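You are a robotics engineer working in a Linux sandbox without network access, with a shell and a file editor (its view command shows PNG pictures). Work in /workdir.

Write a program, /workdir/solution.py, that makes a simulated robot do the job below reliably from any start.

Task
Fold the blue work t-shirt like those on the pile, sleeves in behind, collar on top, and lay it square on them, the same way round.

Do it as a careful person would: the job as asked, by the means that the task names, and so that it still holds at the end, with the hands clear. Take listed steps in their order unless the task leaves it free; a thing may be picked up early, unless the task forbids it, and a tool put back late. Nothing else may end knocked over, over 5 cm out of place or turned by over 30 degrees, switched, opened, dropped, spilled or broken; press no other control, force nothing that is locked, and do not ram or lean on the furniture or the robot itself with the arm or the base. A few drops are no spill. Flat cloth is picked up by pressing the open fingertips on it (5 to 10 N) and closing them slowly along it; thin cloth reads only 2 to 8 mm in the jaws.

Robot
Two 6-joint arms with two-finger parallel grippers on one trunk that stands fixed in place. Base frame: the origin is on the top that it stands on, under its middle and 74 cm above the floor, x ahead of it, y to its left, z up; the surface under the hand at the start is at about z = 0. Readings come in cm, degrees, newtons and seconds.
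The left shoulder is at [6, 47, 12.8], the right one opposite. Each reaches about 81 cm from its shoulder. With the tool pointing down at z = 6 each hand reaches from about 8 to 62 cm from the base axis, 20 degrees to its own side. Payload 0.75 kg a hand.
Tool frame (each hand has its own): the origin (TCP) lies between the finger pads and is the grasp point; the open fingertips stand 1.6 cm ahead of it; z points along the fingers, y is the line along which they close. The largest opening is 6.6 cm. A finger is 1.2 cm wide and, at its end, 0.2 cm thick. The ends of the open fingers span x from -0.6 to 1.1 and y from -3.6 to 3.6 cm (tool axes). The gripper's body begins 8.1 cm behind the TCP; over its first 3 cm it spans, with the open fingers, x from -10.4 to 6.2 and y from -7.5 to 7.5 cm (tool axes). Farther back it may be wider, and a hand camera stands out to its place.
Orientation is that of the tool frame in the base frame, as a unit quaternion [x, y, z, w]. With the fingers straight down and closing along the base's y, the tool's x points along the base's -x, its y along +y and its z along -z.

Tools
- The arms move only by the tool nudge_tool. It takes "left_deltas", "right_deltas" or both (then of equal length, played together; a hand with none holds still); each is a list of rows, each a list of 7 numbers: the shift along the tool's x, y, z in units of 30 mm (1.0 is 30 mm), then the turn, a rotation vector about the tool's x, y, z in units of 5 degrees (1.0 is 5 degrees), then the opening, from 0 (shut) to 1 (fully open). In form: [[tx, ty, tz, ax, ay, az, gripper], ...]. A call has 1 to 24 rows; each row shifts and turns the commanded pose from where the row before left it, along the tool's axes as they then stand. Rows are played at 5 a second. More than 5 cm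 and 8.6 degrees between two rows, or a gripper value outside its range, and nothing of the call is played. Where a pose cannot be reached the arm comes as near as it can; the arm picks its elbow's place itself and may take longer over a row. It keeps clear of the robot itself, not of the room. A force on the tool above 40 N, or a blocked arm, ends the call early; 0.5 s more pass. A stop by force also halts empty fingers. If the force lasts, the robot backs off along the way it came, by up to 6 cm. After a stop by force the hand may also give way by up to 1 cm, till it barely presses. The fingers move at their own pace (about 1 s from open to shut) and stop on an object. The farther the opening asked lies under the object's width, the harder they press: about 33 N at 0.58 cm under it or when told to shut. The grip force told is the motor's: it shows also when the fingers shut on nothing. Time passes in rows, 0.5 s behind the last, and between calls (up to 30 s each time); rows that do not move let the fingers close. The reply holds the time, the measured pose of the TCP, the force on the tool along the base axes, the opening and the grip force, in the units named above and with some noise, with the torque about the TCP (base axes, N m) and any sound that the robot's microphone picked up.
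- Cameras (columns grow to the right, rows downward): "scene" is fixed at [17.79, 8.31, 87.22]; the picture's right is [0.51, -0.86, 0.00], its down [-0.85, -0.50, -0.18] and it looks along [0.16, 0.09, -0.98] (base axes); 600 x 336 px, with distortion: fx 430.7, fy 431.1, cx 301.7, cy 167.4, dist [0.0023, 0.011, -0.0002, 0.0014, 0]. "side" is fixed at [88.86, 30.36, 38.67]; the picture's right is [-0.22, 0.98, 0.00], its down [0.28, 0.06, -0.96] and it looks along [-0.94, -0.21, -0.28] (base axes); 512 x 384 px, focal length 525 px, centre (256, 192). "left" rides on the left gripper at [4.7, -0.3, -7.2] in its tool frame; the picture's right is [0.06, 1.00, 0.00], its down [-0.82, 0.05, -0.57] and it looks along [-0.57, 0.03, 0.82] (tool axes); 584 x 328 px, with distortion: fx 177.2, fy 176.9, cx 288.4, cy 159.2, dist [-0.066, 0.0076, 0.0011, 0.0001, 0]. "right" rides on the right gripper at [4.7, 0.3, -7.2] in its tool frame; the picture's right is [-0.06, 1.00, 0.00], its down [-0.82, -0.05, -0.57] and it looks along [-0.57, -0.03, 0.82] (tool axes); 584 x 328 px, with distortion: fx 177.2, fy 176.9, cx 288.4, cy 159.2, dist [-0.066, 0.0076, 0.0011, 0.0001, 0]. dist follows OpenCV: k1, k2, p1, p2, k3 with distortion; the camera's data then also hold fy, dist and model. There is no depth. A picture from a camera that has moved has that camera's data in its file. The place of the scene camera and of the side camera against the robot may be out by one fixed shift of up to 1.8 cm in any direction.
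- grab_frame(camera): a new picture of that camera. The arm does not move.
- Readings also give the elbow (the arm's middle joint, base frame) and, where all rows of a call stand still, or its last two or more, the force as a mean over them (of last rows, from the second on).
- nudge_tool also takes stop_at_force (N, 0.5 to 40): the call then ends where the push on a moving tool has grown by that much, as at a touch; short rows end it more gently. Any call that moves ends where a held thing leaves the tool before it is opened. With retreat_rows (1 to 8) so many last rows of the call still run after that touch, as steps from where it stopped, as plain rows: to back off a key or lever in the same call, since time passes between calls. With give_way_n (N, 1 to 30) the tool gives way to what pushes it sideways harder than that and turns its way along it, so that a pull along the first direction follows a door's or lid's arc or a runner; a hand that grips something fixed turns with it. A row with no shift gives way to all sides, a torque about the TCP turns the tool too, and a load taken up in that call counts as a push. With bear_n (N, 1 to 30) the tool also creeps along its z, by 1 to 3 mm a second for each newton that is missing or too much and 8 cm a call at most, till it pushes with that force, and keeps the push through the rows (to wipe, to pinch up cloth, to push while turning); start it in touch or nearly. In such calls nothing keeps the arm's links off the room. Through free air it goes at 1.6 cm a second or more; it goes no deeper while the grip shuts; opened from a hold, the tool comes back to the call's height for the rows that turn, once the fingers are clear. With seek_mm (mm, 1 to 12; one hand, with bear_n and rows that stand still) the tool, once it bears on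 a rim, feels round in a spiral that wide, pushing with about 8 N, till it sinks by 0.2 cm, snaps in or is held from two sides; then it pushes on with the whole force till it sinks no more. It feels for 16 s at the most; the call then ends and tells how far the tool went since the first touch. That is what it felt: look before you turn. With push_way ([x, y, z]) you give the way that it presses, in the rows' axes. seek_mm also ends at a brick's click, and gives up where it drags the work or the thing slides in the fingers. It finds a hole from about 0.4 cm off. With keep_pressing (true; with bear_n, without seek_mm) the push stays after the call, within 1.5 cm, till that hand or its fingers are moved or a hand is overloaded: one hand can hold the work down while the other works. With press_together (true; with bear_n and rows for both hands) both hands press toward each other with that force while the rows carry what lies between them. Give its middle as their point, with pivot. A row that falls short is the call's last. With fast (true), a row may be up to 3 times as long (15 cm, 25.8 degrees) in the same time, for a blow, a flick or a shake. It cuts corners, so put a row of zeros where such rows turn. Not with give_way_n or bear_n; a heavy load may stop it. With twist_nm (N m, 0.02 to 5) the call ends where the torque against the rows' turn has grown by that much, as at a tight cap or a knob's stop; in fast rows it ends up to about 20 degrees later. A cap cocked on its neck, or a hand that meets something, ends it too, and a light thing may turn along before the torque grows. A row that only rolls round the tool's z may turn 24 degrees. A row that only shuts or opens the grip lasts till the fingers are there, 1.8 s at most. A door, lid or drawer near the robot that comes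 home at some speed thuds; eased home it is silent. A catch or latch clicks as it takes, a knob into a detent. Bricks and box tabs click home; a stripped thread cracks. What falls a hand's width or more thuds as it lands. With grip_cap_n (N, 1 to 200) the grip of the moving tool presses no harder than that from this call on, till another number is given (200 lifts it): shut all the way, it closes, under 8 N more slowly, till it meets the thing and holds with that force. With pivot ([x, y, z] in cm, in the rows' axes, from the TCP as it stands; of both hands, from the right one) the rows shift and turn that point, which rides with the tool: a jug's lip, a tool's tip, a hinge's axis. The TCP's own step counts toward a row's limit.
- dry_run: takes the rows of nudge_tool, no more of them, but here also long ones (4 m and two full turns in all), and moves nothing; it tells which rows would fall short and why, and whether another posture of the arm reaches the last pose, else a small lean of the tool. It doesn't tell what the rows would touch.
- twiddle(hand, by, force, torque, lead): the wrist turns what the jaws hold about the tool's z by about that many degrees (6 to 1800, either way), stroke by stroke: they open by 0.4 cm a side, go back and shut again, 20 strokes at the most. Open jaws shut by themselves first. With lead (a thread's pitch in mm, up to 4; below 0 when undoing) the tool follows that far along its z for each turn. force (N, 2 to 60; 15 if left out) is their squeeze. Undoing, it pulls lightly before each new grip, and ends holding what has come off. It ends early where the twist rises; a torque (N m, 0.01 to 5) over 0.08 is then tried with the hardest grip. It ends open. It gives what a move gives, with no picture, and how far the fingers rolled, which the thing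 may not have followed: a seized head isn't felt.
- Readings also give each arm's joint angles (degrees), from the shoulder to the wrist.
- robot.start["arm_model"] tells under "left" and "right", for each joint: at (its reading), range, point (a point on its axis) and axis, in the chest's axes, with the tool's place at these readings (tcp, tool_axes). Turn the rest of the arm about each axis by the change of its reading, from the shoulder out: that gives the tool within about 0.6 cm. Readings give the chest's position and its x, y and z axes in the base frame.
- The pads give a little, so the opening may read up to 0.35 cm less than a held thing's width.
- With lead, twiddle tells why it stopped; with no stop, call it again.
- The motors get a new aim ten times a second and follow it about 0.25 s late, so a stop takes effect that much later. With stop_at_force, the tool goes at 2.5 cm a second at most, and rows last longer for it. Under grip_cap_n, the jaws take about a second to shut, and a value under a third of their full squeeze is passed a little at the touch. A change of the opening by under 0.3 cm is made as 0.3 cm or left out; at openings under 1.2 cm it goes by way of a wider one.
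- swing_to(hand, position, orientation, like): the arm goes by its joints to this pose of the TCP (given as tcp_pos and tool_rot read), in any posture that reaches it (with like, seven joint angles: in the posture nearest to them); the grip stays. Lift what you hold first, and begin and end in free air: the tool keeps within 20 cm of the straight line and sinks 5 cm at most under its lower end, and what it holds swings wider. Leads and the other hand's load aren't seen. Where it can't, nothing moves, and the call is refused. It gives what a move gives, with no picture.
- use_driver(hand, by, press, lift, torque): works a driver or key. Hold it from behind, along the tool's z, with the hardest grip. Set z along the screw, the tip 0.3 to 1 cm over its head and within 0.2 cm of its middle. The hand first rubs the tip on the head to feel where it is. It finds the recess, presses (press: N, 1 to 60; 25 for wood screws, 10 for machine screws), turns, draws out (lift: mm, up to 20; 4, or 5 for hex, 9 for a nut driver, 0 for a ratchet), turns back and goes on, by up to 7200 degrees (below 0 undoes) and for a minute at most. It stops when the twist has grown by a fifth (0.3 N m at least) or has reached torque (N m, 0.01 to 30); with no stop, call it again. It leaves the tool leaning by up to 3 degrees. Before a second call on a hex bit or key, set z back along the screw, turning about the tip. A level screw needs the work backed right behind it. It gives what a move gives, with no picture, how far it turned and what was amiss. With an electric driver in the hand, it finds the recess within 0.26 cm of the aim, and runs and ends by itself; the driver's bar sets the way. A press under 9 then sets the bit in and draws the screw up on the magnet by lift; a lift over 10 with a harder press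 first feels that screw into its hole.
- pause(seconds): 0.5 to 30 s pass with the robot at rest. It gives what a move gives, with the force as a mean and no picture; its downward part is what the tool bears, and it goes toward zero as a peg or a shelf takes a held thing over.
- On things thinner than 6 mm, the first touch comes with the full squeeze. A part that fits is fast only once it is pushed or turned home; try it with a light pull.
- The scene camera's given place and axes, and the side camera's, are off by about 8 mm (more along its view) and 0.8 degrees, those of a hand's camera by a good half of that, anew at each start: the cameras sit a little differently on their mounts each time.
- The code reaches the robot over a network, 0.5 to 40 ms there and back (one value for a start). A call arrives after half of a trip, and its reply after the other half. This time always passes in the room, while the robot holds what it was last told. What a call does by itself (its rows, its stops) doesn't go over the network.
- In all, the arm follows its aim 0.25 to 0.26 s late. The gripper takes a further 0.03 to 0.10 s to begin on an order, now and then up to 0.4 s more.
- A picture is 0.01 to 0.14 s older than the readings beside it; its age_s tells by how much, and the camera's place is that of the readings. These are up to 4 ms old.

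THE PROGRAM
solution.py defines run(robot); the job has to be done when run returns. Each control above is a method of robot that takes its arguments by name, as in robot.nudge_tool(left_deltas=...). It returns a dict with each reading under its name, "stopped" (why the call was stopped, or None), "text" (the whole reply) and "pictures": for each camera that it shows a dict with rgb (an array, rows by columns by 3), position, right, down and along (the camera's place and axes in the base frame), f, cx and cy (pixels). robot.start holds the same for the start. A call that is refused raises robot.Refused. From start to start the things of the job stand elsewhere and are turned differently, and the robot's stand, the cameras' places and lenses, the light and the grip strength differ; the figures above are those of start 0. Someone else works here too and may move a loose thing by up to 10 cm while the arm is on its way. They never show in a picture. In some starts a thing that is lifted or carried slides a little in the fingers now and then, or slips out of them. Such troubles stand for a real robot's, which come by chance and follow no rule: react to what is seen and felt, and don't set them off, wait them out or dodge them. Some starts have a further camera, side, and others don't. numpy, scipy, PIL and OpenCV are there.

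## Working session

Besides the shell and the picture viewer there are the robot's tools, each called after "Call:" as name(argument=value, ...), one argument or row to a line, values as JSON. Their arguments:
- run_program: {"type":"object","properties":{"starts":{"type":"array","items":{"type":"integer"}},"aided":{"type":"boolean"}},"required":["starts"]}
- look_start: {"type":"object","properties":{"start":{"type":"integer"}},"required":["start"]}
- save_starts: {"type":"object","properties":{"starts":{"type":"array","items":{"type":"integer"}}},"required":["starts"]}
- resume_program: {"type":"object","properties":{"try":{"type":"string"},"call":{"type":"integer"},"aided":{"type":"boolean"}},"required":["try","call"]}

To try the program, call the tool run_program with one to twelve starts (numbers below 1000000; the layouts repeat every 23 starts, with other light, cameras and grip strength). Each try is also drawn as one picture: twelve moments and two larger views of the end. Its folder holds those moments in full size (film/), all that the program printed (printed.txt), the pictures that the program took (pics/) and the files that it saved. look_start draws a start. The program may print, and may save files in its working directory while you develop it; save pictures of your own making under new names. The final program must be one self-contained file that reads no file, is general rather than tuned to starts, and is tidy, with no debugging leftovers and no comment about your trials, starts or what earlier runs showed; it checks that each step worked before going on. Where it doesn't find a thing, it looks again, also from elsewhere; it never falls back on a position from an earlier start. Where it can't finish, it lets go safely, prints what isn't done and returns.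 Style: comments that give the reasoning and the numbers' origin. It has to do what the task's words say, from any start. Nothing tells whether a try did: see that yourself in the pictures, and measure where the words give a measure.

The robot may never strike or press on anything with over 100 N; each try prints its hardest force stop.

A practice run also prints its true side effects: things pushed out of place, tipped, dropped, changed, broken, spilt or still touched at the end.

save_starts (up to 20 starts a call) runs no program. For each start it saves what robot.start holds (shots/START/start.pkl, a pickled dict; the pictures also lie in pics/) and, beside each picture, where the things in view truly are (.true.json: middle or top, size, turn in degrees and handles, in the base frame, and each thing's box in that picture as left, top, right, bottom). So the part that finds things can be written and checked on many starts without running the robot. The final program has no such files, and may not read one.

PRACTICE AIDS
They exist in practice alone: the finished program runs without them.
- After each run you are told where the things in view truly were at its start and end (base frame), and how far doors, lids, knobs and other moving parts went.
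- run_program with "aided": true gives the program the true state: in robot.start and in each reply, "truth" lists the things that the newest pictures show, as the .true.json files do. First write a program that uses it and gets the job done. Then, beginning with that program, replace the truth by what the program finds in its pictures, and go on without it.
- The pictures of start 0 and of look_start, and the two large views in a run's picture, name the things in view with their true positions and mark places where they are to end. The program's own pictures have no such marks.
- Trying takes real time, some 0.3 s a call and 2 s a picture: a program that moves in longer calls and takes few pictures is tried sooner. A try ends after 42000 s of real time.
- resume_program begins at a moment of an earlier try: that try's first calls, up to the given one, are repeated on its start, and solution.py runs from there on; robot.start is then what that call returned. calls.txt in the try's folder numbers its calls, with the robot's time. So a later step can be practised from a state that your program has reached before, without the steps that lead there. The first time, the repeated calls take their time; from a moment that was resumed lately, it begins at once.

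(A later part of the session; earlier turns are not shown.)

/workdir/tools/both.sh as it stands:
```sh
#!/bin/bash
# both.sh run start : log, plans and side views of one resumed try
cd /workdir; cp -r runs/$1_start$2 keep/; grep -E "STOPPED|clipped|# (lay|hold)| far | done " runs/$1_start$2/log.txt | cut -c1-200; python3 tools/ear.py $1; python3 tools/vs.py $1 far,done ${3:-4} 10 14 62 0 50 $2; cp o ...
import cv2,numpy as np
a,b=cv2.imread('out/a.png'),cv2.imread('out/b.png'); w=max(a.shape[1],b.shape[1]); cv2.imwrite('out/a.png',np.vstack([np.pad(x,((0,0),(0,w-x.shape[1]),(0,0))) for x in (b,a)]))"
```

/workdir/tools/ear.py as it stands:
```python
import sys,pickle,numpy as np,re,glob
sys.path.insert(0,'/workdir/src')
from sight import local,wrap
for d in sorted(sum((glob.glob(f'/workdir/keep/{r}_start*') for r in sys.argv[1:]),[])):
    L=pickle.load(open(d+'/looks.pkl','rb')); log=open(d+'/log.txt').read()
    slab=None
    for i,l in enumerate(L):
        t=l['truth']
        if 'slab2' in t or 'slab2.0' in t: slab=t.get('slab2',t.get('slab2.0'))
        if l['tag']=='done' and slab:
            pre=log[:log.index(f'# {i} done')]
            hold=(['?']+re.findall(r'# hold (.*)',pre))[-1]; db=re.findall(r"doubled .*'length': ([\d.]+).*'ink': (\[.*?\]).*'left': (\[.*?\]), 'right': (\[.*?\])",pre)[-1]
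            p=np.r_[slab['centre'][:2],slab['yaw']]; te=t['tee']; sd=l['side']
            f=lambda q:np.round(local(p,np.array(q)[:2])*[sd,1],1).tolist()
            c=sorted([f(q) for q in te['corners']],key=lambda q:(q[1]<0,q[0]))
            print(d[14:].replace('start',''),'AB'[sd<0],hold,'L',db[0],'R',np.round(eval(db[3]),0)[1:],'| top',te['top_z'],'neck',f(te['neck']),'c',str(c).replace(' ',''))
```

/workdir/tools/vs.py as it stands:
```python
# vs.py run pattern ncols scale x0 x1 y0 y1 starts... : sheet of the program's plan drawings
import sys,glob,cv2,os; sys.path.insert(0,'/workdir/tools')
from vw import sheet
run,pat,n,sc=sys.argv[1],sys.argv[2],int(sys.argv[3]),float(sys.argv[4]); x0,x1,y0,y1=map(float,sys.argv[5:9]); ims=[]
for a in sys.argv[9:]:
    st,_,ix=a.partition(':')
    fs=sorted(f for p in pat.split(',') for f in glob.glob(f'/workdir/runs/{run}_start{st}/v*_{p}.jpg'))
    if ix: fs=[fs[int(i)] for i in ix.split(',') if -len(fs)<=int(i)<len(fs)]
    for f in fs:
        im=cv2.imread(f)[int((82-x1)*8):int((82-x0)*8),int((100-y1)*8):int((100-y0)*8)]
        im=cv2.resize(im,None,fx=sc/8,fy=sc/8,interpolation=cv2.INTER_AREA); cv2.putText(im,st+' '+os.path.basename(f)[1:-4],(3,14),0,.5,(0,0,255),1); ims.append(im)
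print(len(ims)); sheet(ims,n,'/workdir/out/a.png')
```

```bash
cd /workdir; tools/both.sh 027 86 4
```

```text
  # hold 0.63 0.43 [-14.2, -9.1] [-14.2, -32.4]
  # hold 0.63 0.59 [-14.2, -9.1] [-14.2, -32.1]
  # lay 0 [0.8, -3.5] 2.5 0
  # 5 far {'reach': [14.12, 14.79], 'slant': -4.65, 'edge': [35.71, 35.87, 35.74]} area 868 dots []
  # lay 1 [0.8, -3.5] 5 0
  # 9 far {'reach': [15.66, 14.83], 'slant': 0.05, 'edge': [35.71, 35.88, 35.75]} area 904 dots []
  # lay 2 [0.8, -3.5] 0 2.5
  # 13 far {'reach': [13.55, 15.34], 'slant': -2.37, 'edge': [35.71, 35.88, 35.75]} area 867 dots []
  # lay 3 [0.0, -1.5] 5 0
  # 17 far {'reach': [13.61, 15.3], 'slant': 0.81, 'edge': [35.71, 35.88, 35.75]} area 883 dots []
  # lay 4 [0.8, -3.5] 3.5 0
  # 21 far {'reach': [15.08, 15.3], 'slant': -2.65, 'edge': [35.71, 35.87, 35.74]} area 902 dots []
  # 22 done {'pile': [37.19, 26.21, 2.45], 'off': [0.87, -0.16, -1.46], 'beyond': [0.46, 0.27, -4.12, -1.18]} area 879 dots []
  # 25 done {'pile': [37.19, 26.21, 2.45], 'off': [1.05, -0.17, -1.54], 'beyond': [0.29, 0.31, -4.55, -1.53]} area 857 dots []
027_86 A 0.63 0.59 [-14.2, -9.1] [-14.2, -32.1] L 35.0 R [31. 24.] | top 10.7 neck [-0.1, 16.0] c [[-14.3,14.7],[15.8,14.2],[-13.0,-17.7],[15.0,-15.5]]
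027_86 A 0.63 0.59 [-14.2, -9.1] [-14.2, -32.1] L 35.0 R [31. 24.] | top 10.0 neck [-0.1, 16.1] c [[-14.2,14.8],[15.8,14.3],[-12.9,-17.7],[15.1,-15.4]]
7
7
```

View /workdir/out/a.png

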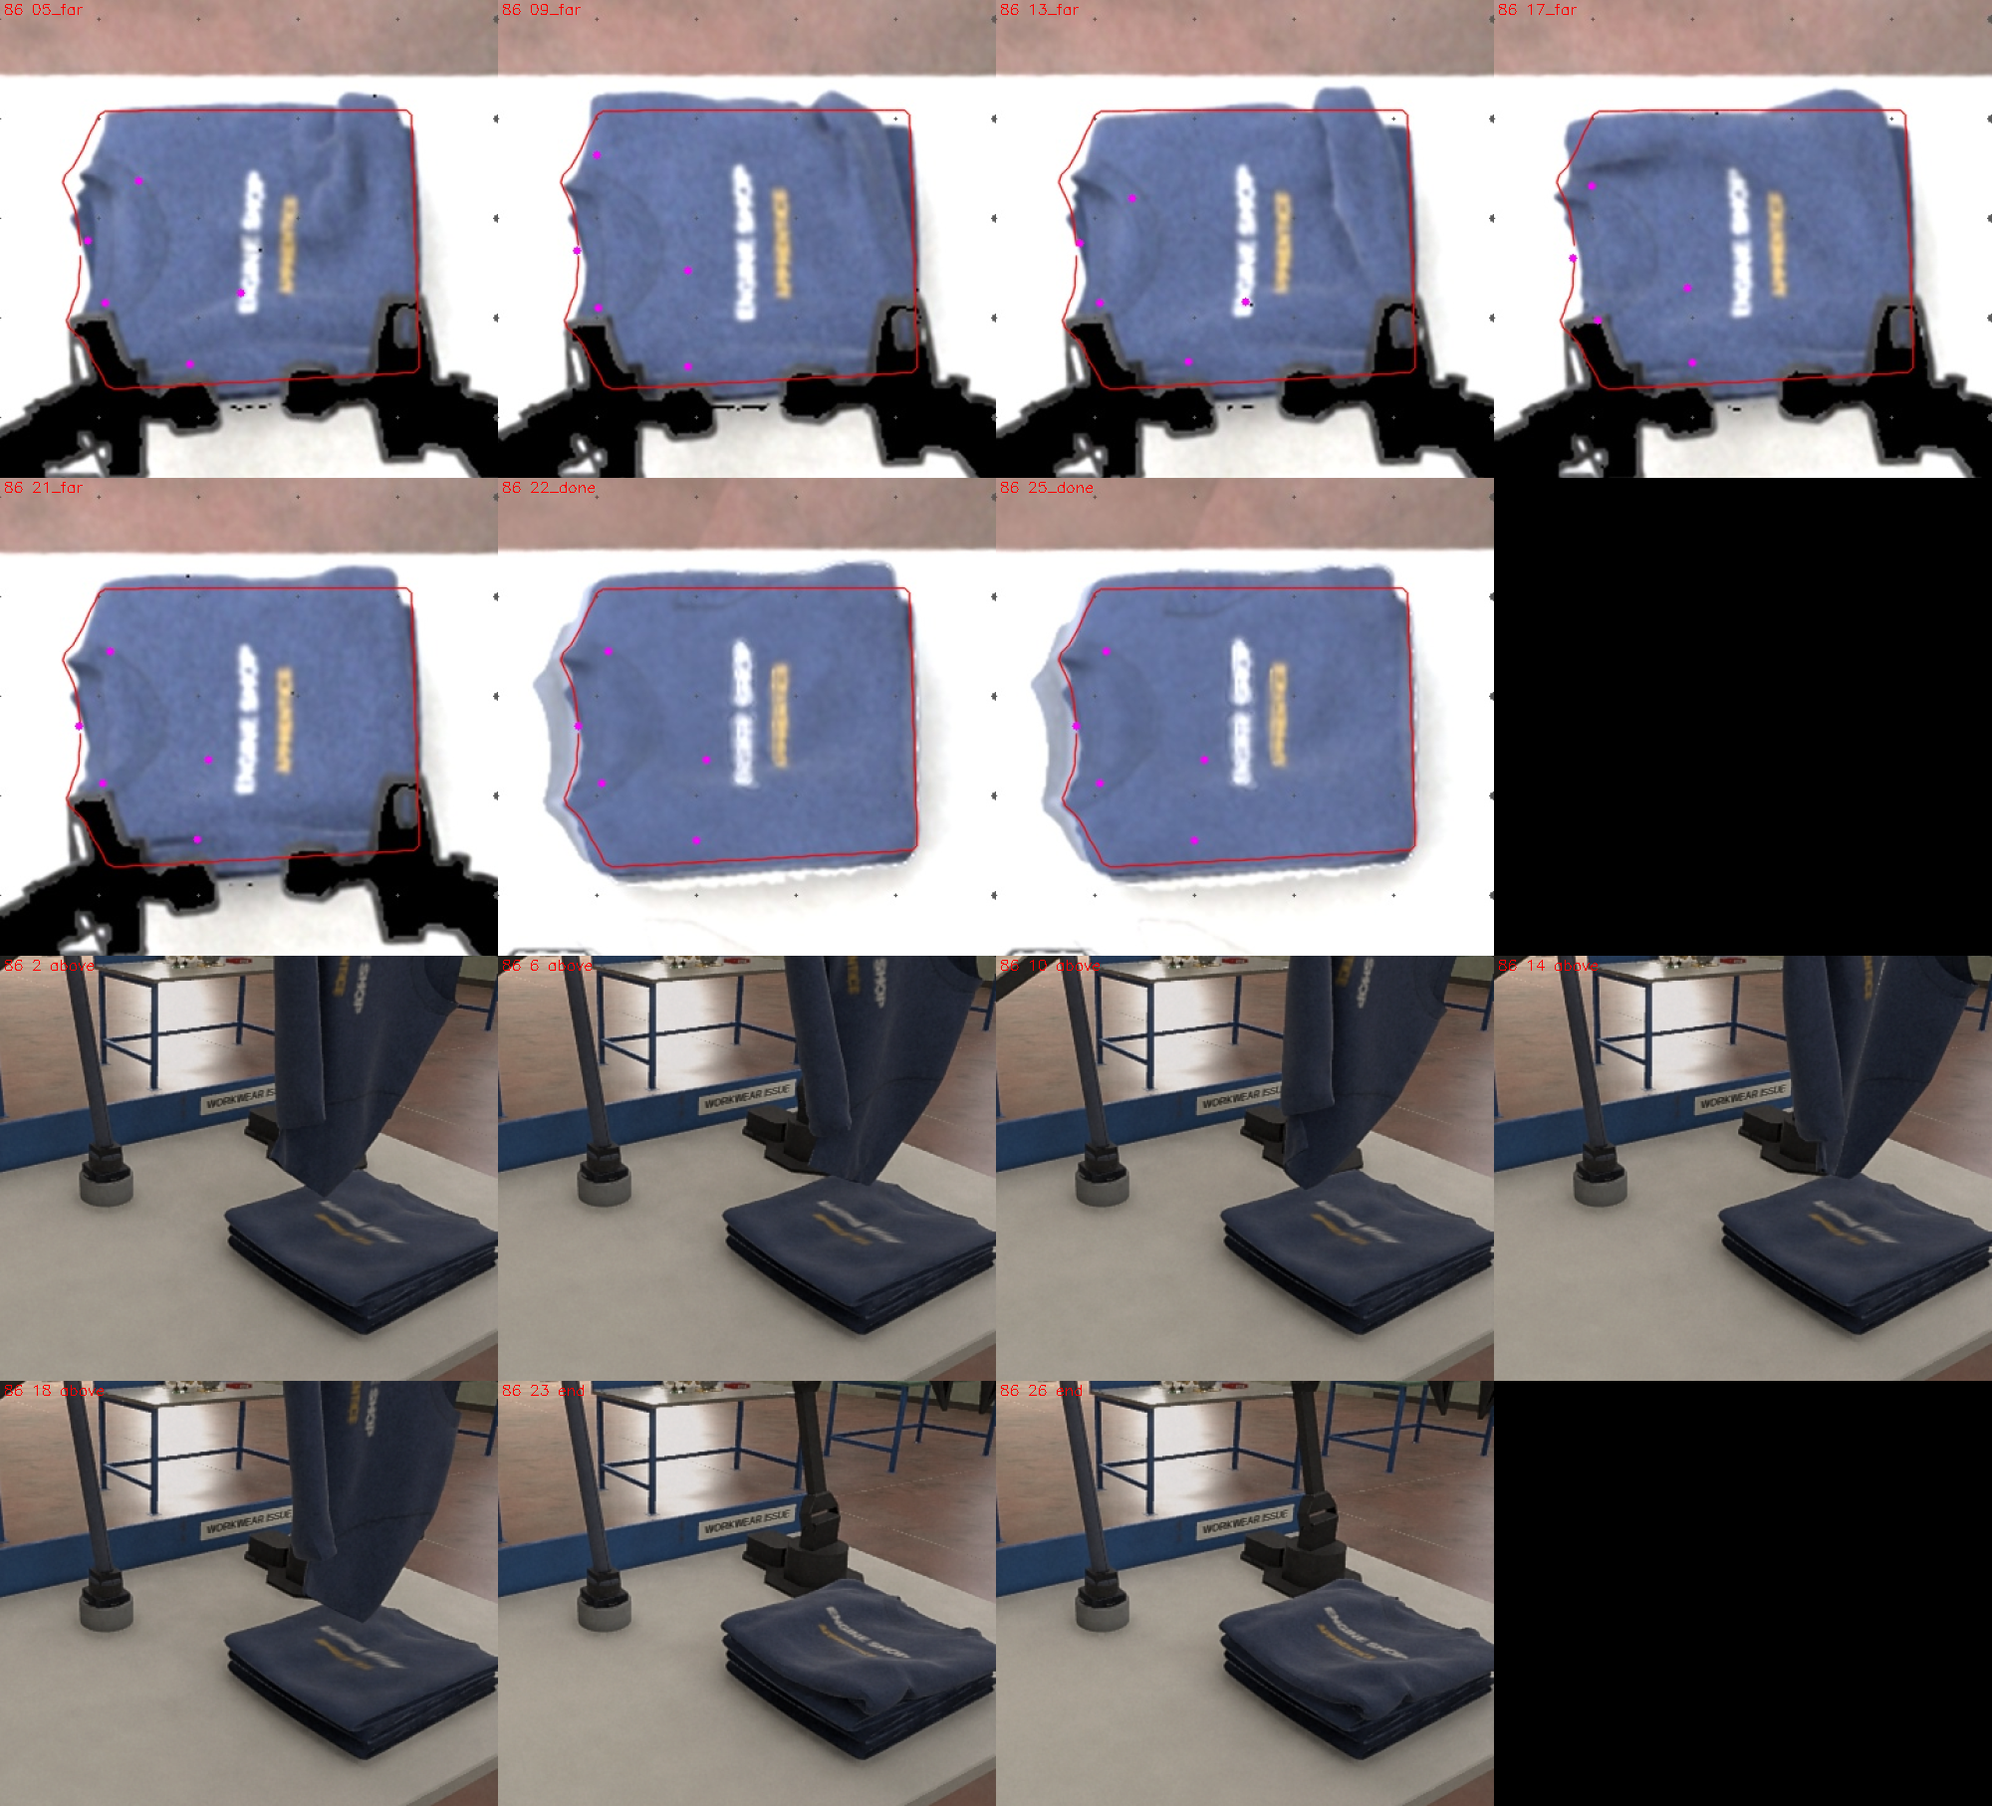

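```bash
cd /workdir; wc -l src/*.py; cat src/job.py
```

```text
  169 src/arms.py
   44 src/dbg.py
  662 src/job.py
   82 src/shove.py
  169 src/sight.py
  146 src/vision.py
   25 src/xp.py
 1297 total
from shove import *
import copy

LOOKOUT = {h: [30, 50 * SIGN[h], 40, -90 * SIGN[h], 1, 0, 0] for h in BOTH}
INK_U, INK_V = -.5, 18.4
PACKET_LENGTH = 35.8
FOUR_LAYERS = .53
PATIENCE = 900
SHOULDER_HOLD = 17.2, 7.1
FOLD_U = -14.2
DIAGONAL = 66.
LEAN = 14
TOE = 8
U, V = SHIRT.u, SHIRT.v

def inward(plan, tip):
    near = GRID[plan.cloth & (np.linalg.norm(GRID - tip, axis=-1) < 4)]
    if not len(near):
        raise Stopped('no cloth where it should lie')
    return unit(near.mean(0) - tip)

def bluntness(plan, scale=3):
    return np.where(plan.cloth, cv2.GaussianBlur(plan.cloth.astype(np.float32), (0, 0), scale * PX), np.inf)

def tips(plan):
    """Tips of the cloth's outline, the sharpest first."""
    around, found = bluntness(plan), []
    around = np.where(around < .45, around - .7 * bluntness(plan, 10).clip(0, 1), np.inf)
    while len(found) < 6 and around.min() < np.inf:
        found.append(GRID[np.unravel_index(around.argmin(), around.shape)])
        around[np.linalg.norm(GRID - found[-1], axis=-1) < 8] = np.inf
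    return found

def hem_corners(plan):
    part = np.hypot(U - HALF_BODY, V - LENGTH) < 22
    points = SHIRT.points[part] - [HALF_BODY, -LENGTH]
    pose, share = plan.fit(points, SHIRT.normals[part], plan.search(points, SHIRT.normals[part], range(0, 360, 10)))
    log('  # corner', rr(pose), round(share, 2))  # DBG
    return [pose[:2]] if share > .9 else []

def at_tip(plan, tip, inset):
    into = inward(plan, tip)
    return (*(tip + inset * into), angle(into) + 90)

def edge_at(plan, pose, side, v):
    """u of the cloth's edge on one side."""
    return local(pose, plan.rim(spot(pose, 0, v), pose[2] + 90 - 90 * side))[0]

def find_print(plan, pose, least=7):
    """Middle and direction of the white line of print near where it belongs, or None."""
    u, v = np.moveaxis(local(pose, GRID) * [1, -1], -1, 0)
    chest = plan.cloth & (plan.distance < -1.5) & (np.abs(u) < 15) & (np.abs(v - INK_V - 1) < 10)
    white = plan.ink(chest)[0] if chest.any() else []
    log('  # ink', len(white) / PX**2, round(least, 1))  # DBG
    if len(white) < least * PX**2:
        return None
    white = local(pose, white)
    slope = np.polyfit(*white.T, 1)[0]
    return np.r_[placed(pose, np.percentile(white, [4, 96], axis=0).mean(0)), pose[2] + np.degrees(np.arctan(slope))]

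def side_holds(plan, pose, side):
    """Where to take an open shirt by the shoulder and the hem's corner of one side; None if that cannot be done."""
    cloth = GRID[plan.cloth]
    shoulders = [(*spot(pose, side * (SHOULDER_HOLD[0] - inset), SHOULDER_HOLD[1]), pose[2] - 20 * side) for inset in (0, 1.5, 3)]
    shoulders = [p for p in shoulders if sample(plan.distance, [p])[0] < -1.2 and can_pinch(P, p)]
    tip = cloth[(local(pose, cloth) @ [.7 * side, -1]).argmax()]
    corners = [p for p in (at_tip(plan, tip, inset) for inset in (2.6, 4, 5.5)) if sample(plan.distance, [p])[0] < -1.2 and can_pinch(N, p)]
    return {P: shoulders[0], N: corners[0]} if shoulders and corners else None

def free_shoulder(plan, held):
    """Score and pose of the best fit of a trailed diagonal with its hem's corner at `held`, and the place to take its free shoulder."""
    part, corner, found = (U < 9) & (V < 40), np.array([2 - HALF_BODY, 2 - LENGTH]), []
    for turns in range(30, 51, 5), range(55, 66, 5):
        pose = plan.search(SHIRT.points[part], SHIRT.normals[part], turns, (corner, held, 15))
        pose = plan.fit_part((U < 8) & (U > -30) & (V < 14), pose)[0]
        collar, shoulder, cuff = (plan.traces(pose, piece) for piece in
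                                  ((np.abs(U) < 9) & (V < 5), (U < -9) & (U > -30) & (V < 14), (U < -29) & (V > 12) & (V < 27)))
        place = (*spot(pose, -SHOULDER_HOLD[0], SHOULDER_HOLD[1]), pose[2] + 20)
        score = collar + shoulder + cuff - .02 * max(np.linalg.norm(placed(pose, corner) - held) - 8, 0)
        likely = 33 < pose[2] < 67 and min(collar, shoulder) > .55 and score > 2 and can_pinch(P, place)
        found.append((likely * score, pose, place))
    return max(found, key=lambda f: f[0])

def find_open(plan):
    """Pose of the hem of a shirt that lies open with its collar toward +y, and how well it fits."""
    part = (U > -12) & (U < 30)
    pose = plan.search(SHIRT.points[part], SHIRT.normals[part], range(-30, 31, 5), (np.zeros(2), np.array([31, 32]), 25))
    pose, whole = plan.fit_part(part, pose)
    hem, hem_share = plan.fit_part((U > -10) & (V > 40), pose)
    top, top_share = plan.fit_near(SHIRT, pose, 14, 4, 15)
    return hem, hem_share, top, top_share

def cross_fold(plan, hem, ink):
    """Two points of the line of the cross fold, one on each of the lines of the side folds."""
    points = []
    for u in (-HALF_FOLDED, HALF_FOLDED):
        upper, lower = spot(ink, u, -4), spot(hem, u, LENGTH - 9)
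        down = angle(lower - upper)
        top, foot = plan.rim(upper, down + 180), plan.rim(lower, down)
        from_top = np.median([31.6, np.linalg.norm(foot - top) - 31.9, np.linalg.norm(upper - top) + 20.4])
        log('  # cross', u, rr([np.linalg.norm(foot - top), np.linalg.norm(upper - top), from_top]))  # DBG
        points.append(top + from_top * heading(down))
    return np.array(points)

class Job:
    def __init__(s, robot):
        s.robot, s.arms = robot, Arms(robot)
        s.table = s.pile = s.scene = None
        s.misses, s.on_pile = 0, False
        s.script = []  # DBG

    def mirror(s, views=()):
        s.arms.swap()
        for v in (s.scene, *views):
            v.mirror()
        s.table = s.table[[0, 1, 3, 2]]
        s.pile, s.home = mirrored(s.pile), mirrored(s.home)

    def face_pile(s, views=()):
        if s.home[1] < 0:
            s.mirror(views)

    def shoot(s, hands, lean=0):
        a, poses = s.arms, {h: LOOKOUT[h][:6] + [lean * SIGN[h]] for h in hands}
        if any(np.abs(a.pose[h] - poses[h]).max() > 1 for h in hands):
            a.go(*[{h: [None, None, 18]} for h in hands if a.pose[h][2] < 9], poses, step=13)
        cameras = ['scene'] * (not lean) + [a.name[h] for h in hands]
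        replies = [s.robot.grab_frame(camera=c) for c in cameras]
        remember(s, replies)  # DBG
        return [View(r['pictures'][c], a.side) for r, c in zip(replies, cameras)]

    def views(s, hands=BOTH):
        views = s.shoot(hands)
        views[0].pos, views[0].axes = s.scene.pos, s.scene.axes
        if hands:
            register(views[1:], np.array([HAND_SPREAD] * len(hands)), s.table)
        return views

    def look(s, hands=BOTH, z=.4, hanging=False):
        return Plan(s.views(hands), s.table, z, s.pile, hanging)

    def survey(s):
        s.arms.go({h: [None, None, max(28, s.arms.pose[h][2])] for h in BOTH})
        outward = s.shoot(BOTH, 22)
        views = s.shoot(BOTH) + outward
        s.table = register(views, np.array([SCENE_SPREAD] + [HAND_SPREAD] * 4))
        s.scene = copy.copy(views[0])
        s.pile = find_pile(views, s.table)
        if s.pile is None:
            raise Stopped('the pile is not to be seen')
        s.home = s.pile.copy()
        log('  # table', rr(s.table), 'pile', rr(s.pile), 1.0, [v.marks for v in views])  # DBG
        return views

    def far_edge(s):
        return np.nan_to_num(s.table[0], nan=70)

    def refind_pile(s, views):
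        top = PILE_TOP + 2 * s.on_pile
        seen = find_pile(views, s.table, s.pile, top)
        if seen is None:
            outward = s.shoot(BOTH, 22)
            register(outward, np.array([HAND_SPREAD] * 2), s.table)
            seen = find_pile(views + outward, s.table, s.pile, top)
        if seen is None:
            raise Stopped('the pile is not to be seen')
        log('  # pile', rr(seen), 'wanted', rr(s.pile), 1)  # DBG
        s.pile = seen

    def push_pile(s, shove, hand, lean):
        """One shove; tells whether it ran to its end."""
        a, start, done = s.arms, s.pile, False
        _, touch, facing = shoved(start, shove, .5)
        off = wrap(facing - azimuth(hand, touch))
        off -= 180 * np.sign(off) * (abs(off) + abs(facing - shoved(start, shove)[2]) > 135)
        twist = azimuth(hand, touch) + off - facing
        def at(share, clear, z=2.3 - lean / 70, **how):
            _, touch, facing = shoved(start, shove, share)
            p = touch - clear * heading(facing)
            off_table = (SIDES @ p > np.nan_to_num(s.table, nan=99) - 1.5).any()
            return {hand: [*p, z + .9 * off_table, facing + twist, 1, *lean * heading(facing)], **how}
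        path = 20 * np.linalg.norm(shoved(start, shove, .05)[1] - shoved(start, shove, 0)[1])
        marks = [m for m in (1, 2.4) if m < path - .5] + list(np.linspace(min(4.2, path), path, 1 + int(path / 2.2)))
        try:
            a.go(at(0, 4, 21, ease=56), at(0, 4, 11, ease=57), at(0, 4, 4.2, step=3), ease=58.8)
            s.pile = shoved(start, shove, .3)[0]
            a.go(at(0, 3), at(0, 1, rows=2), *[at(m / path, 1) for m in marks], {'rows': 1}, ease=58.8)
            s.pile, done = shoved(start, shove)[0], True
        except Stopped as why:
            log('STOPPED push', why)  # DBG
        back, z = a.pose[hand][:2] - 3 * heading(a.pose[hand][3] - twist), max(4, a.pose[hand][2])
        a.go({hand: [*back, z], 'ease': 58.8}, {hand: [*back, max(22, z)], 'step': 7}, {hand: LOOKOUT[hand]})
        return done

    def slide_pile(s, goal, slack, views):
        goal, slack, route, barred = np.array(goal, float), np.array(slack, float), None, []
        s.refind_pile(views)
        for count in range(12):
            if misfit(s.pile, goal, slack) < 1 + .1 * np.clip(count - 3, 0, 4):
                break
            if route is None:
                from_cloth = Plan(views, s.table, pile=s.pile, hanging=True).distance
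                route = Route(goal, slack, s.table, np.maximum(from_cloth, 99 * s.on_pile), LEAN * s.on_pile)
            move = route.next_shove(s.pile, barred)
            if move is None:
                break
            log('  # shove', rr(s.pile), rr(move[0]), move[1], 'goal', rr(goal))  # DBG
            barred = [] if s.push_pile(*move, route.lean) else barred + [move[0][0]]
            views = s.views()
            s.refind_pile(views)
        if misfit(s.pile, goal, slack) > 1.8:
            raise Stopped('the pile does not slide into place')
        return views

    def make_room(s, views):
        s.face_pile(views)
        if s.pile[1] < 49:
            y = min(54, np.nan_to_num(s.table[2], nan=99) - 17.2)
            views = s.slide_pile([39, y, 90 * np.sign(wrap(s.home[2]))], [4.5, 2.5, 10], views)
        return views

    def middle(s, margin=0.):
        return np.sign(s.pile[1]) * min(np.clip(abs(s.pile[1]) - 51, -3, 0), -margin)

    def pair(s, x, y, z, span):
        return {h: [np.broadcast_to(x, 2)[i], y + SIGN[h] * span / 2, z, None, 0, 0, 0] for i, h in enumerate(BOTH)}

    def stretch(s, x, y, z, span, step, most):
        a = s.arms
        way = s.pair(x, y, z, span)
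        a.go({h: [None, None, max(15, a.pose[h][2]), None, 0] for h in BOTH}, {h: way[h][:3] + [OUT, 0, 0, 0] for h in BOTH}, step=7)
        while True:
            a.check(BOTH)
            reached = np.linalg.norm(a.at(P) - a.at(N))
            if span - reached > 2 or span >= most:
                log('  # span', round(reached, 1))  # DBG
                return reached
            span += step
            a.go(s.pair(x, y, z, span))

    def lift(s, hand, place):
        """Pinches one spot, lifts it, and mirrors so that N holds it."""
        a = s.arms
        a.pinch({hand: (*place, 20 * np.cos(np.radians(place[2] - 90 - azimuth(hand, place))))}, gap=.55, above=14)
        s.misses = 0
        if hand == P:
            s.mirror()
        if a.pose[P][4] == 0:
            a.release([P])
        a.go({N: [None, None, 25, None, 0]}, step=6)

    def take_corner(s, views):
        s.face_pile(views)
        plan = Plan(views, s.table, pile=s.pile, hanging=True)
        spots = [at_tip(plan, tip, 2.6) for tip in hem_corners(plan) + tips(plan)]
        note('heap', plan, dots=[p[:2] for p in spots[:2]])  # DBG
        choices = [(min(BOTH, key=lambda h: max(radius(h, p[:2]), 62) + SIGN[h] + 99 * (not can_pinch(h, p))), p) for p in spots if p[0] < s.far_edge() - 2]
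        choices = [choice for choice in choices if can_pinch(*choice)]
        if not choices:
            raise Stopped('no corner of the shirt is in reach')
        s.misses += 1
        s.lift(*choices[(s.misses - 1) % len(choices)])

    def free_tip(s):
        """A place for P on the part of the trailed shirt that lies nearest to the robot, or None."""
        plan = s.look([P], hanging=True)
        spots = [(p[0] + .5 * abs(p[1] - s.middle(6)) + 2 * rank, p) for rank, p in enumerate(at_tip(plan, tip, 2.6) for tip in tips(plan)) if can_pinch(P, p)]
        note('sleeve', plan, dots=[min(spots)[1][:2]] if spots else [])  # DBG
        return min(spots)[1] if spots else None

    def take_tail(s):
        a = s.arms
        a.go({N: [None, None, max(25, a.pose[N][2]), None, 0, 0, 0]}, {N: [28, -24, 77, OUT], P: LOOKOUT[P]}, step=8)
        for top, start in (75, -9), (61, 2), (47, 10):
            a.go({N: [27, start, top, OUT], 'step': 4}, {'rows': 3}, {N: [34, start - 31, top - 26, OUT]}, step=4.9)
            a.check([N])
            plan = s.look([P], hanging=True)
            cloth = GRID[plan.cloth]
            if len(cloth):
                place = at_tip(plan, cloth[(cloth @ [-.2, 1]).argmax()], 3.)
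                note('tail', plan, dots=[place[:2]])  # DBG
                if can_pinch(P, place) and place[1] > start - 20:
                    a.pinch({P: place}, gap=.6)
                    return s.stretch(36, s.middle(5), 52, top - 21, 4.5, 76)
        raise Stopped('the tail is not to be seen')

    def sees_print(s, views, pose):
        """Whether any of the print shows on a trailed shirt, which may reach past the table's edge."""
        return find_print(Plan(views, s.table + [9, 0, 0, 0], pile=s.pile), pose, .6) is not None

    def find_shoulder(s):
        """With the diagonal trailed over the table; mirrors so that N has the hem's corner."""
        views, found = s.views([]), []
        for _ in range(2):
            plan = Plan(views, s.table, pile=s.pile)
            score, pose, place = free_shoulder(plan, s.arms.at(N)[:2])
            found.append((score, place, score > 0 and s.sees_print(views, pose)))
            note('lobe' + str(len(found)), plan, [placed(pose, SHIRT.corners)], [place[:2]], pose=pose, share=score, back=not found[-1][2])  # DBG
            s.mirror(views)
        score, place, chest_up = max(found, key=lambda f: f[0])
        if score > found[0][0]:
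            s.mirror()
        return place if score else None, chest_up

    def trail(s, span):
        a, y, far = s.arms, s.middle(6), min(s.far_edge() + 7, 67)
< truncated lines 316-395 >
...    found.append((plan, hem if hem_share > .75 else None, top if top_share > .75 else None, hem_share + top_share))
            if plan.area > 1500:  # DBG
                ink = find_print(plan, hem); note('laid' + 'b' * (len(found) - 1), plan, [placed(top, SHIRT.points[V < 30]), placed(hem, SHIRT.points[V > 35])], hem=hem, top=top, shares=[hem_share, top_share], ink=[] if ink is None else local(hem, ink[:2]), near=[edge_at(plan, hem, -1, v) for v in (37, 55)])  # DBG
            if plan.area < 1800:
                return plan, None, None
            if found[-1][3] > max(1.75, found[0][3] - .01) or found[-1][3] > found[0][3]:
                return found[-1][:3]
            s.mirror(views)
        return found[0][:3]

    def spread(s, views):
        retaken = 0
        while True:
            plan, hem, top = s.find_flat(views)
            pose = top if hem is None else hem
            ink = None if pose is None else find_print(plan, pose)
            if hem is not None and ink is not None:
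                wide = max(edge_at(plan, hem, -1, v) for v in (37, 55)) < -18.5
                if wide and np.linalg.norm(ink[:2] - spot(hem, 0, INK_V - 1)) < 5:
                    return plan, cross_fold(plan, hem, ink)
            s.mind_time()
            holds = top is not None and retaken < 2 and not s.misses and side_holds(plan, top, -1 if ink is None else 1)
            if holds:
                note('side', plan, dots=[p[:2] for p in holds.values()])  # DBG
                s.misses, retaken = 1, retaken + 1
                span = s.hang_by_side(holds)
                s.misses = 0
                span = span and s.change_sides(span, surely=True)
            else:
                span, retaken = None, 0
                s.take_corner(views)
            if span:
                s.lay(span)
            else:
                s.lay_from_corner()
            views = s.views()

    def rod(s):
        """Poses for both hands that carry what they hold as on a rod; and the rod's present middle and direction."""
        a = s.arms
        between, twist = a.pose[P][:2] - a.pose[N][:2], {h: a.pose[h][3] for h in BOTH}
        length, held = np.linalg.norm(between), 90 + wrap(angle(between) - 90)
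        def line(middle, z, turn, stretch, toe=0., lean=0.):
            return {h: [*(middle + SIGN[h] * (length + stretch) / 2 * heading(turn)), z, twist[h] + turn - held, 0,
                        *(lean * heading(turn - 90) - SIGN[h] * toe * heading(turn))] for h in BOTH}
        return line, a.pose[N][:2] + between / 2, held

    def double(s, plan, crease):
        a, across = s.arms, angle(crease[1] - crease[0])
        near, far = (plan.rim(crease.mean(0), way) - np.arange(1.7, 12, .3)[:, None] * heading(way) for way in (across + 180, across))
        near = next((p for p in near if p[0] > 9.5 and can_pinch(P, p)), None)
        far = next((p for p in far if p[0] < s.far_edge() - 2 and can_pinch(N, p)), None)
        if near is None or far is None:
            raise Stopped('the side seams are out of reach')
        note('tuck', plan, dots=[near, far])  # DBG
        a.pinch({P: (*near, across + 90), N: (*far, across + 90, 0, 180 * (s.home[1] < 0))})
        s.face_pile()
        line, middle, held = s.rod()
        start, end = np.array([[43., 3.], [27., -35.]])
        turn = angle(start - end) + 90
        swing = [line(middle + (start - middle) * k, 43, held + (turn - held) * k, 2) for k in np.linspace(0, 1, 3 + int(abs(turn - held) / 12))]
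        a.go(line(middle, 10, held, 1), *swing, {'rows': 4}, step=4.9, ease=58.5)
        a.check(BOTH)
        snap(s, 'hang', ('scene', 'side'))  # DBG
        way = (0, 40, 2), (9, 26, 2), (24, 13, 2), (33, 5.5, 1.5), (36.5, 3.2, 1), (41.5, 3, .5)
        a.go(*[line(start + d * unit(end - start), z, turn, stretch) for d, z, stretch in way], {'rows': 1}, step=4, ease=58.5)
        a.release(BOTH)
        return np.r_[start + 3.5 * unit(end - start), turn - 180]

    def see_doubled(s, views, guess):
        """Pose of the doubled shirt's neck, its length, and the two places to take it by."""
        plan = Plan(views, s.table, .7, s.pile)
        ends = [plan.rim(spot(guess, u, 22), guess[2] - 90) for u in (-12, 12)]
        pose = np.r_[guess[:2], angle(ends[1] - ends[0])]
        ink = find_print(plan, pose)
        if ink is None:
            note('doubled', plan)  # DBG
            raise Stopped('the chest is not on top')
        pose[:2] = ink[:2] - turned([INK_U * s.arms.side, -INK_V], pose[2])
        top, share = plan.fit_part((np.abs(U) < 16) & (V < 7), pose)
        raw = pose.copy()  # DBG
        if share > .7:
            pose[:2] = top[:2]
        length = -local(pose, np.mean(ends, 0))[1]
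        shift = np.clip(edge_at(plan, pose, 1, length - 3) - HALF_BODY, -4, 4)
        pose[2] += np.degrees((shift - np.clip(shift, -1.4, 2.5)) / length)
        end = plan.rim(spot(pose, FOLD_U, 22), pose[2] - 90) + 2.2 * heading(pose[2] + 90)
        holds = {P: spot(pose, FOLD_U, np.clip(2 * length - 61 - .4 * shift, 7, 13)), N: end}
        sides = np.array([[edge_at(plan, pose, side, v) for v in (10, 20, length - 4)] for side in (-1, 1)])  # DBG
        note('doubled', plan, [placed(pose, SHIRT.points[V < 30])], list(holds.values()), pose=pose, raw=raw, top=top, share=share, length=length, shift=shift, ink=[*local(pose, ink[:2]), ink[2] - pose[2]], left=sides[0], right=sides[1])  # DBG
        if abs(length - PACKET_LENGTH) > 4:
            raise Stopped('the cross fold is out of place')
        return pose, length, holds

    def fetch_pile(s, views, pose):
        reach = max(spot(pose, u, v)[1] for u, v in ((-20, 6), (-7, 0), (7, 0)))
        return s.slide_pile([37, max(25.5, reach + 23), 0], [2.5, 3.5, 10], views)

    def neck_of_print(s, views, z):
        """Pose of the neck of the top shirt on the pile, as its print tells it; None if that is not in view."""
        ink = find_print(Plan(views, s.table, z), np.r_[spot(s.pile, 0, -FOLDED_LENGTH / 2), s.pile[2]])
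        return None if ink is None else np.r_[spot(ink, -INK_U * s.arms.side, -INK_V), ink[2]]

    def take_doubled(s, guess):
        """Fetches the pile and takes the doubled shirt; gives the pose of its neck as it lies and as it is to lie."""
        a = s.arms
        if any(a.pose[h][4] < 1 for h in BOTH):
            a.release(BOTH)
        views = s.views()
        first = s.see_doubled(views, guess)
        views = s.fetch_pile(views, first[0])
        again = s.see_doubled(views, first[0])
        pose, length, holds = again if np.linalg.norm(again[2][N] - first[2][N]) > 2.5 else first
        s.neck, printed = np.r_[spot(s.pile, 0, -FOLDED_LENGTH / 2), s.pile[2]], s.neck_of_print(views, PILE_TOP)
        if printed is not None and misfit(printed, s.neck, [4, 3, 10]) < 1:
            s.neck += .8 * (printed - s.neck)
        note('ready', Plan(views, s.table, PILE_TOP), [placed(s.pile, PILE.points)], list(holds.values()), pose=pose, pile=s.pile, neck=s.neck, printed=[] if printed is None else printed)  # DBG
        hands = BOTH
        for count in range(4):
            spots = {h: (*(holds[h] + count * (1.1, -.3)[h == N] * heading(pose[2] - 90)), pose[2], 12 * (h == P)) for h in hands}
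            a.pinch(spots, gap=.95, z=.1 - .1 * count, above=4 if count else 10, least=.26)
            log('  # hold', a.opening(P), a.opening(N), rr(local(pose, a.pose[P][:2])), rr(local(pose, a.pose[N][:2])))  # DBG
            hands = [h for h in BOTH if a.opening(h) < FOUR_LAYERS]
            if not hands or count == 3:
                return pose, np.r_[spot(s.neck, 0, (FOLDED_LENGTH - length) / 2 - .6), s.neck[2]]
            a.release(hands, gap=.95, up=3)

    def far_fold(s):
        """How far the far fold lies beyond its place at P's end and at N's; zeros if the scene camera does not see it."""
        plan = Plan(s.views([]), s.table + [12, 0, 0, 0], PILE_TOP + 2.2)
        u, v = (local(s.neck, GRID[plan.cloth]) * [1, -1]).T
        if not sample(plan.known, [spot(s.neck, 17, 10), spot(s.neck, 19, 30)]).any():
            return np.zeros(2)
        reach = np.array([u[(v > a) & (v < b) & (u < 24)].max(initial=13) for a, b in ((6, 13), (25, 34))])
        note('far', plan, [placed(s.neck, PILE.points - [0, FOLDED_LENGTH / 2])], reach=reach, slant=(lambda i: 99 if i is None else i[2] - s.neck[2])(find_print(plan, s.neck)), edge=[v[(u > a) & (u < b)].max() for a, b in ((-8, -3), (-3, 5), (5, 16))])  # DBG
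        return reach - [14., 14.4]

    def lay_on_pile(s, pose, goal):
        a = s.arms
        line, middle, held = s.rod()
        turn, v = held + wrap(goal[2] - pose[2]), -local(pose, middle)[1]
        aside, apart = np.array([.8, -3.5]), np.linalg.norm(a.pose[P][:2] - a.pose[N][:2])
        def over(w, z, share, lean=0.):
            skew = turn + share * np.degrees((aside[1] - aside[0]) / apart)
            way = line(spot(goal, 0, v) + (w + share * aside.mean()) * heading(turn - 90) + share * along * heading(turn), PILE_TOP + z, skew, 1.3, TOE, lean)
            for h in BOTH:
                way[h][2] += SIGN[h] * share * dip / 2
            return way
        lifted = [line(middle + out * heading(held - 90), z, held, 1.3, TOE) for out, z in ((0, 10), (9, 40), (10, 56))]
        s.on_pile = True
        dip = along = 0
        for count in range(len(s.script) or 5):
            if s.script: aside, dip, along = np.array(s.script[count][:2]), *s.script[count][2:]  # DBG
            log('  # lay', count, rr(aside), dip, along)  # DBG
            a.go(*lifted, over(-7.3, 51, 1), {'rows': 4}, step=4.5, ease=58.5)
            a.check(BOTH)
            snap(s, 'above', ('side',))  # DBG
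            a.go(over(2.8, 42, 1), over(13, 33, 1), {'rows': 1}, step=3.5, ease=58.5)
            snap(s, 'reverse', ('side',))  # DBG
            try:
                a.go(over(3, 23, .5, 10), over(-3.3, 11.5, 0, 25), over(-9.2, 5, 0, 32), over(-13.2, 2.8, 0, 32), {'rows': 1}, step=3.5, ease=58.5)
            except Stopped as why:
                log('STOPPED down', why)  # DBG
                if max(a.pose[h][2] for h in BOTH) > PILE_TOP + 6:
                    raise
            snap(s, 'down', ('side',))  # DBG
            beyond = s.far_fold()
            if np.abs(beyond).max() < .75 + .15 * count and not s.script:
                break
            aside = np.clip(aside - 1.6 * beyond, -10, 4)
            lifted = over(-11, 8, 0, 28), over(-4, 26, .5, 5), over(-7.3, 53, 1)
        a.release(BOTH)

    def flaw(s, views):
        """What is wrong with the shirt as it lies on the pile, or None."""
        hull, neck = Plan(views, s.table, PILE_TOP + 1.5, hanging=True), s.neck_of_print(views, PILE_TOP + 2.5)
        parts, centre = ndimage.label(hull.cloth)[0], np.r_[spot(s.neck, 0, FOLDED_LENGTH / 2), s.neck[2]]
        outline = local(centre, GRID[hull.cloth & (parts == sample(parts, [centre[:2]])[0])])
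        beyond = np.percentile(outline @ SIDES.T, 99.8, axis=0) - [14.3, 14.3, 18.6, 18.6] if len(outline) else np.full(4, 99)
        if neck is not None:
            off = np.r_[local(centre, spot(neck, 0, FOLDED_LENGTH / 2)), neck[2] - centre[2]]
        note('done', hull, [placed(centre, PILE.points)], pile=s.pile, off=[] if neck is None else off, beyond=beyond)  # DBG
        snap(s, 'end', ('side',))  # DBG
        if neck is None:
            return 'the chest is not on top'
        if misfit(off, 0, [2.5, 3, 9]) > 1:
            return 'the shirt is not square with the one below'
        if beyond.max() > 1.8:
            return 'the shirt sticks out over the pile'

    def recover(s):
        """Leaves the shirt in N alone if the table is clear for it, else on the table."""
        a = s.arms
        held = [h for h in BOTH if a.holds(h)]
        if any(a.pose[h][0] > s.far_edge() - 10 for h in held):
            a.go({h: [min(a.pose[h][0], s.far_edge() - 14), None, max(15, a.pose[h][2])] for h in held}, step=6)
        if held == [P]:
            s.mirror()
        for h in (P,) if held else BOTH:
            if a.pose[h][4] < 1:
                a.release([h], up=4)
            a.go({h: [max(15, a.pose[h][0]), None, max(22, a.pose[h][2])]}, {h: LOOKOUT[h]})
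        if s.on_pile and not held:
            s.take_off_pile()
        if a.holds(N) and abs(s.pile[1]) < 44:
            s.put_down()
        s.on_pile = False

    def put_down(s):
        a, y = s.arms, -20 * np.sign(s.pile[1])
        a.go({N: [None, None, max(25, a.pose[N][2]), None, 0, 0, 0]}, {N: [28, -10, 72, OUT]}, {N: [32, y, 55, OUT]}, {N: [30, y, 12, OUT]}, step=6)
        a.release([N])

    def take_off_pile(s):
        views = s.views()
        if Plan(views, s.table, pile=s.pile, hanging=True).area > 300:
            return s.take_corner(views)
        s.face_pile()
        s.arms.pinch({P: (*spot(s.pile, 0, 5), s.pile[2])}, z=PILE_TOP + .4, gap=.7)
        s.mirror()

    def fold(s, views):
        """From any state of the table to the shirt on the pile; tells what is wrong with it there."""
        guess = s.double(*s.spread(s.make_room(views)))
        s.lay_on_pile(*insist(s.take_doubled, guess))
        return s.flaw(s.views())

    def begin_again(s):
        s.recover()
        if s.arms.holds(N):
            s.lay_from_corner()
        views = s.views()
        s.refind_pile(views)
        return views

    def let_go(s):
        """Lays down over the table whatever a hand still holds."""
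        a = s.arms
        if any(a.holds(h) for h in BOTH):
            s.recover()
        if a.holds(N):
            s.put_down()

def attempt(step, *arguments):
    """Runs a step; gives its result and, if it broke off, the reason."""
    try:
        return step(*arguments), None
    except (Stopped, ValueError) as why:
        log('STOPPED', why, '' if isinstance(why, Stopped) else __import__('traceback').format_exc())  # DBG
        return None, str(why)

def insist(step, *arguments):
    """Runs a step, up to three times if it breaks off."""
    for _ in range(3):
        result, trouble = attempt(step, *arguments)
        if not trouble:
            return result
    raise Stopped(trouble)

def run(robot):
    job = Job(robot)
    views, trouble = attempt(insist, job.survey)
    if trouble:
        return print('Not begun:', trouble)
    for again in range(25):
        flaw, trouble = attempt(lambda: job.fold(job.begin_again() if again else views))
        if flaw: log('STOPPED flaw', flaw)  # DBG
        if not (flaw or trouble) or job.arms.last['time'] > PATIENCE - 60 * bool(flaw):
            break
    if job.arms.last['time'] > PATIENCE: return  # DBG
    attempt(insist, job.let_go)
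    if flaw or trouble:
        print('The shirt is not folded neatly on the pile:', flaw or trouble)
    trouble = attempt(insist, lambda: job.slide_pile(job.home, [2.3, 2.3, 14], job.views()))[1]
    if trouble:
        print('The pile is not back in its place:', trouble)
    snap(job, 'final', ('scene', 'side', 'left', 'right'))  # DBG
```

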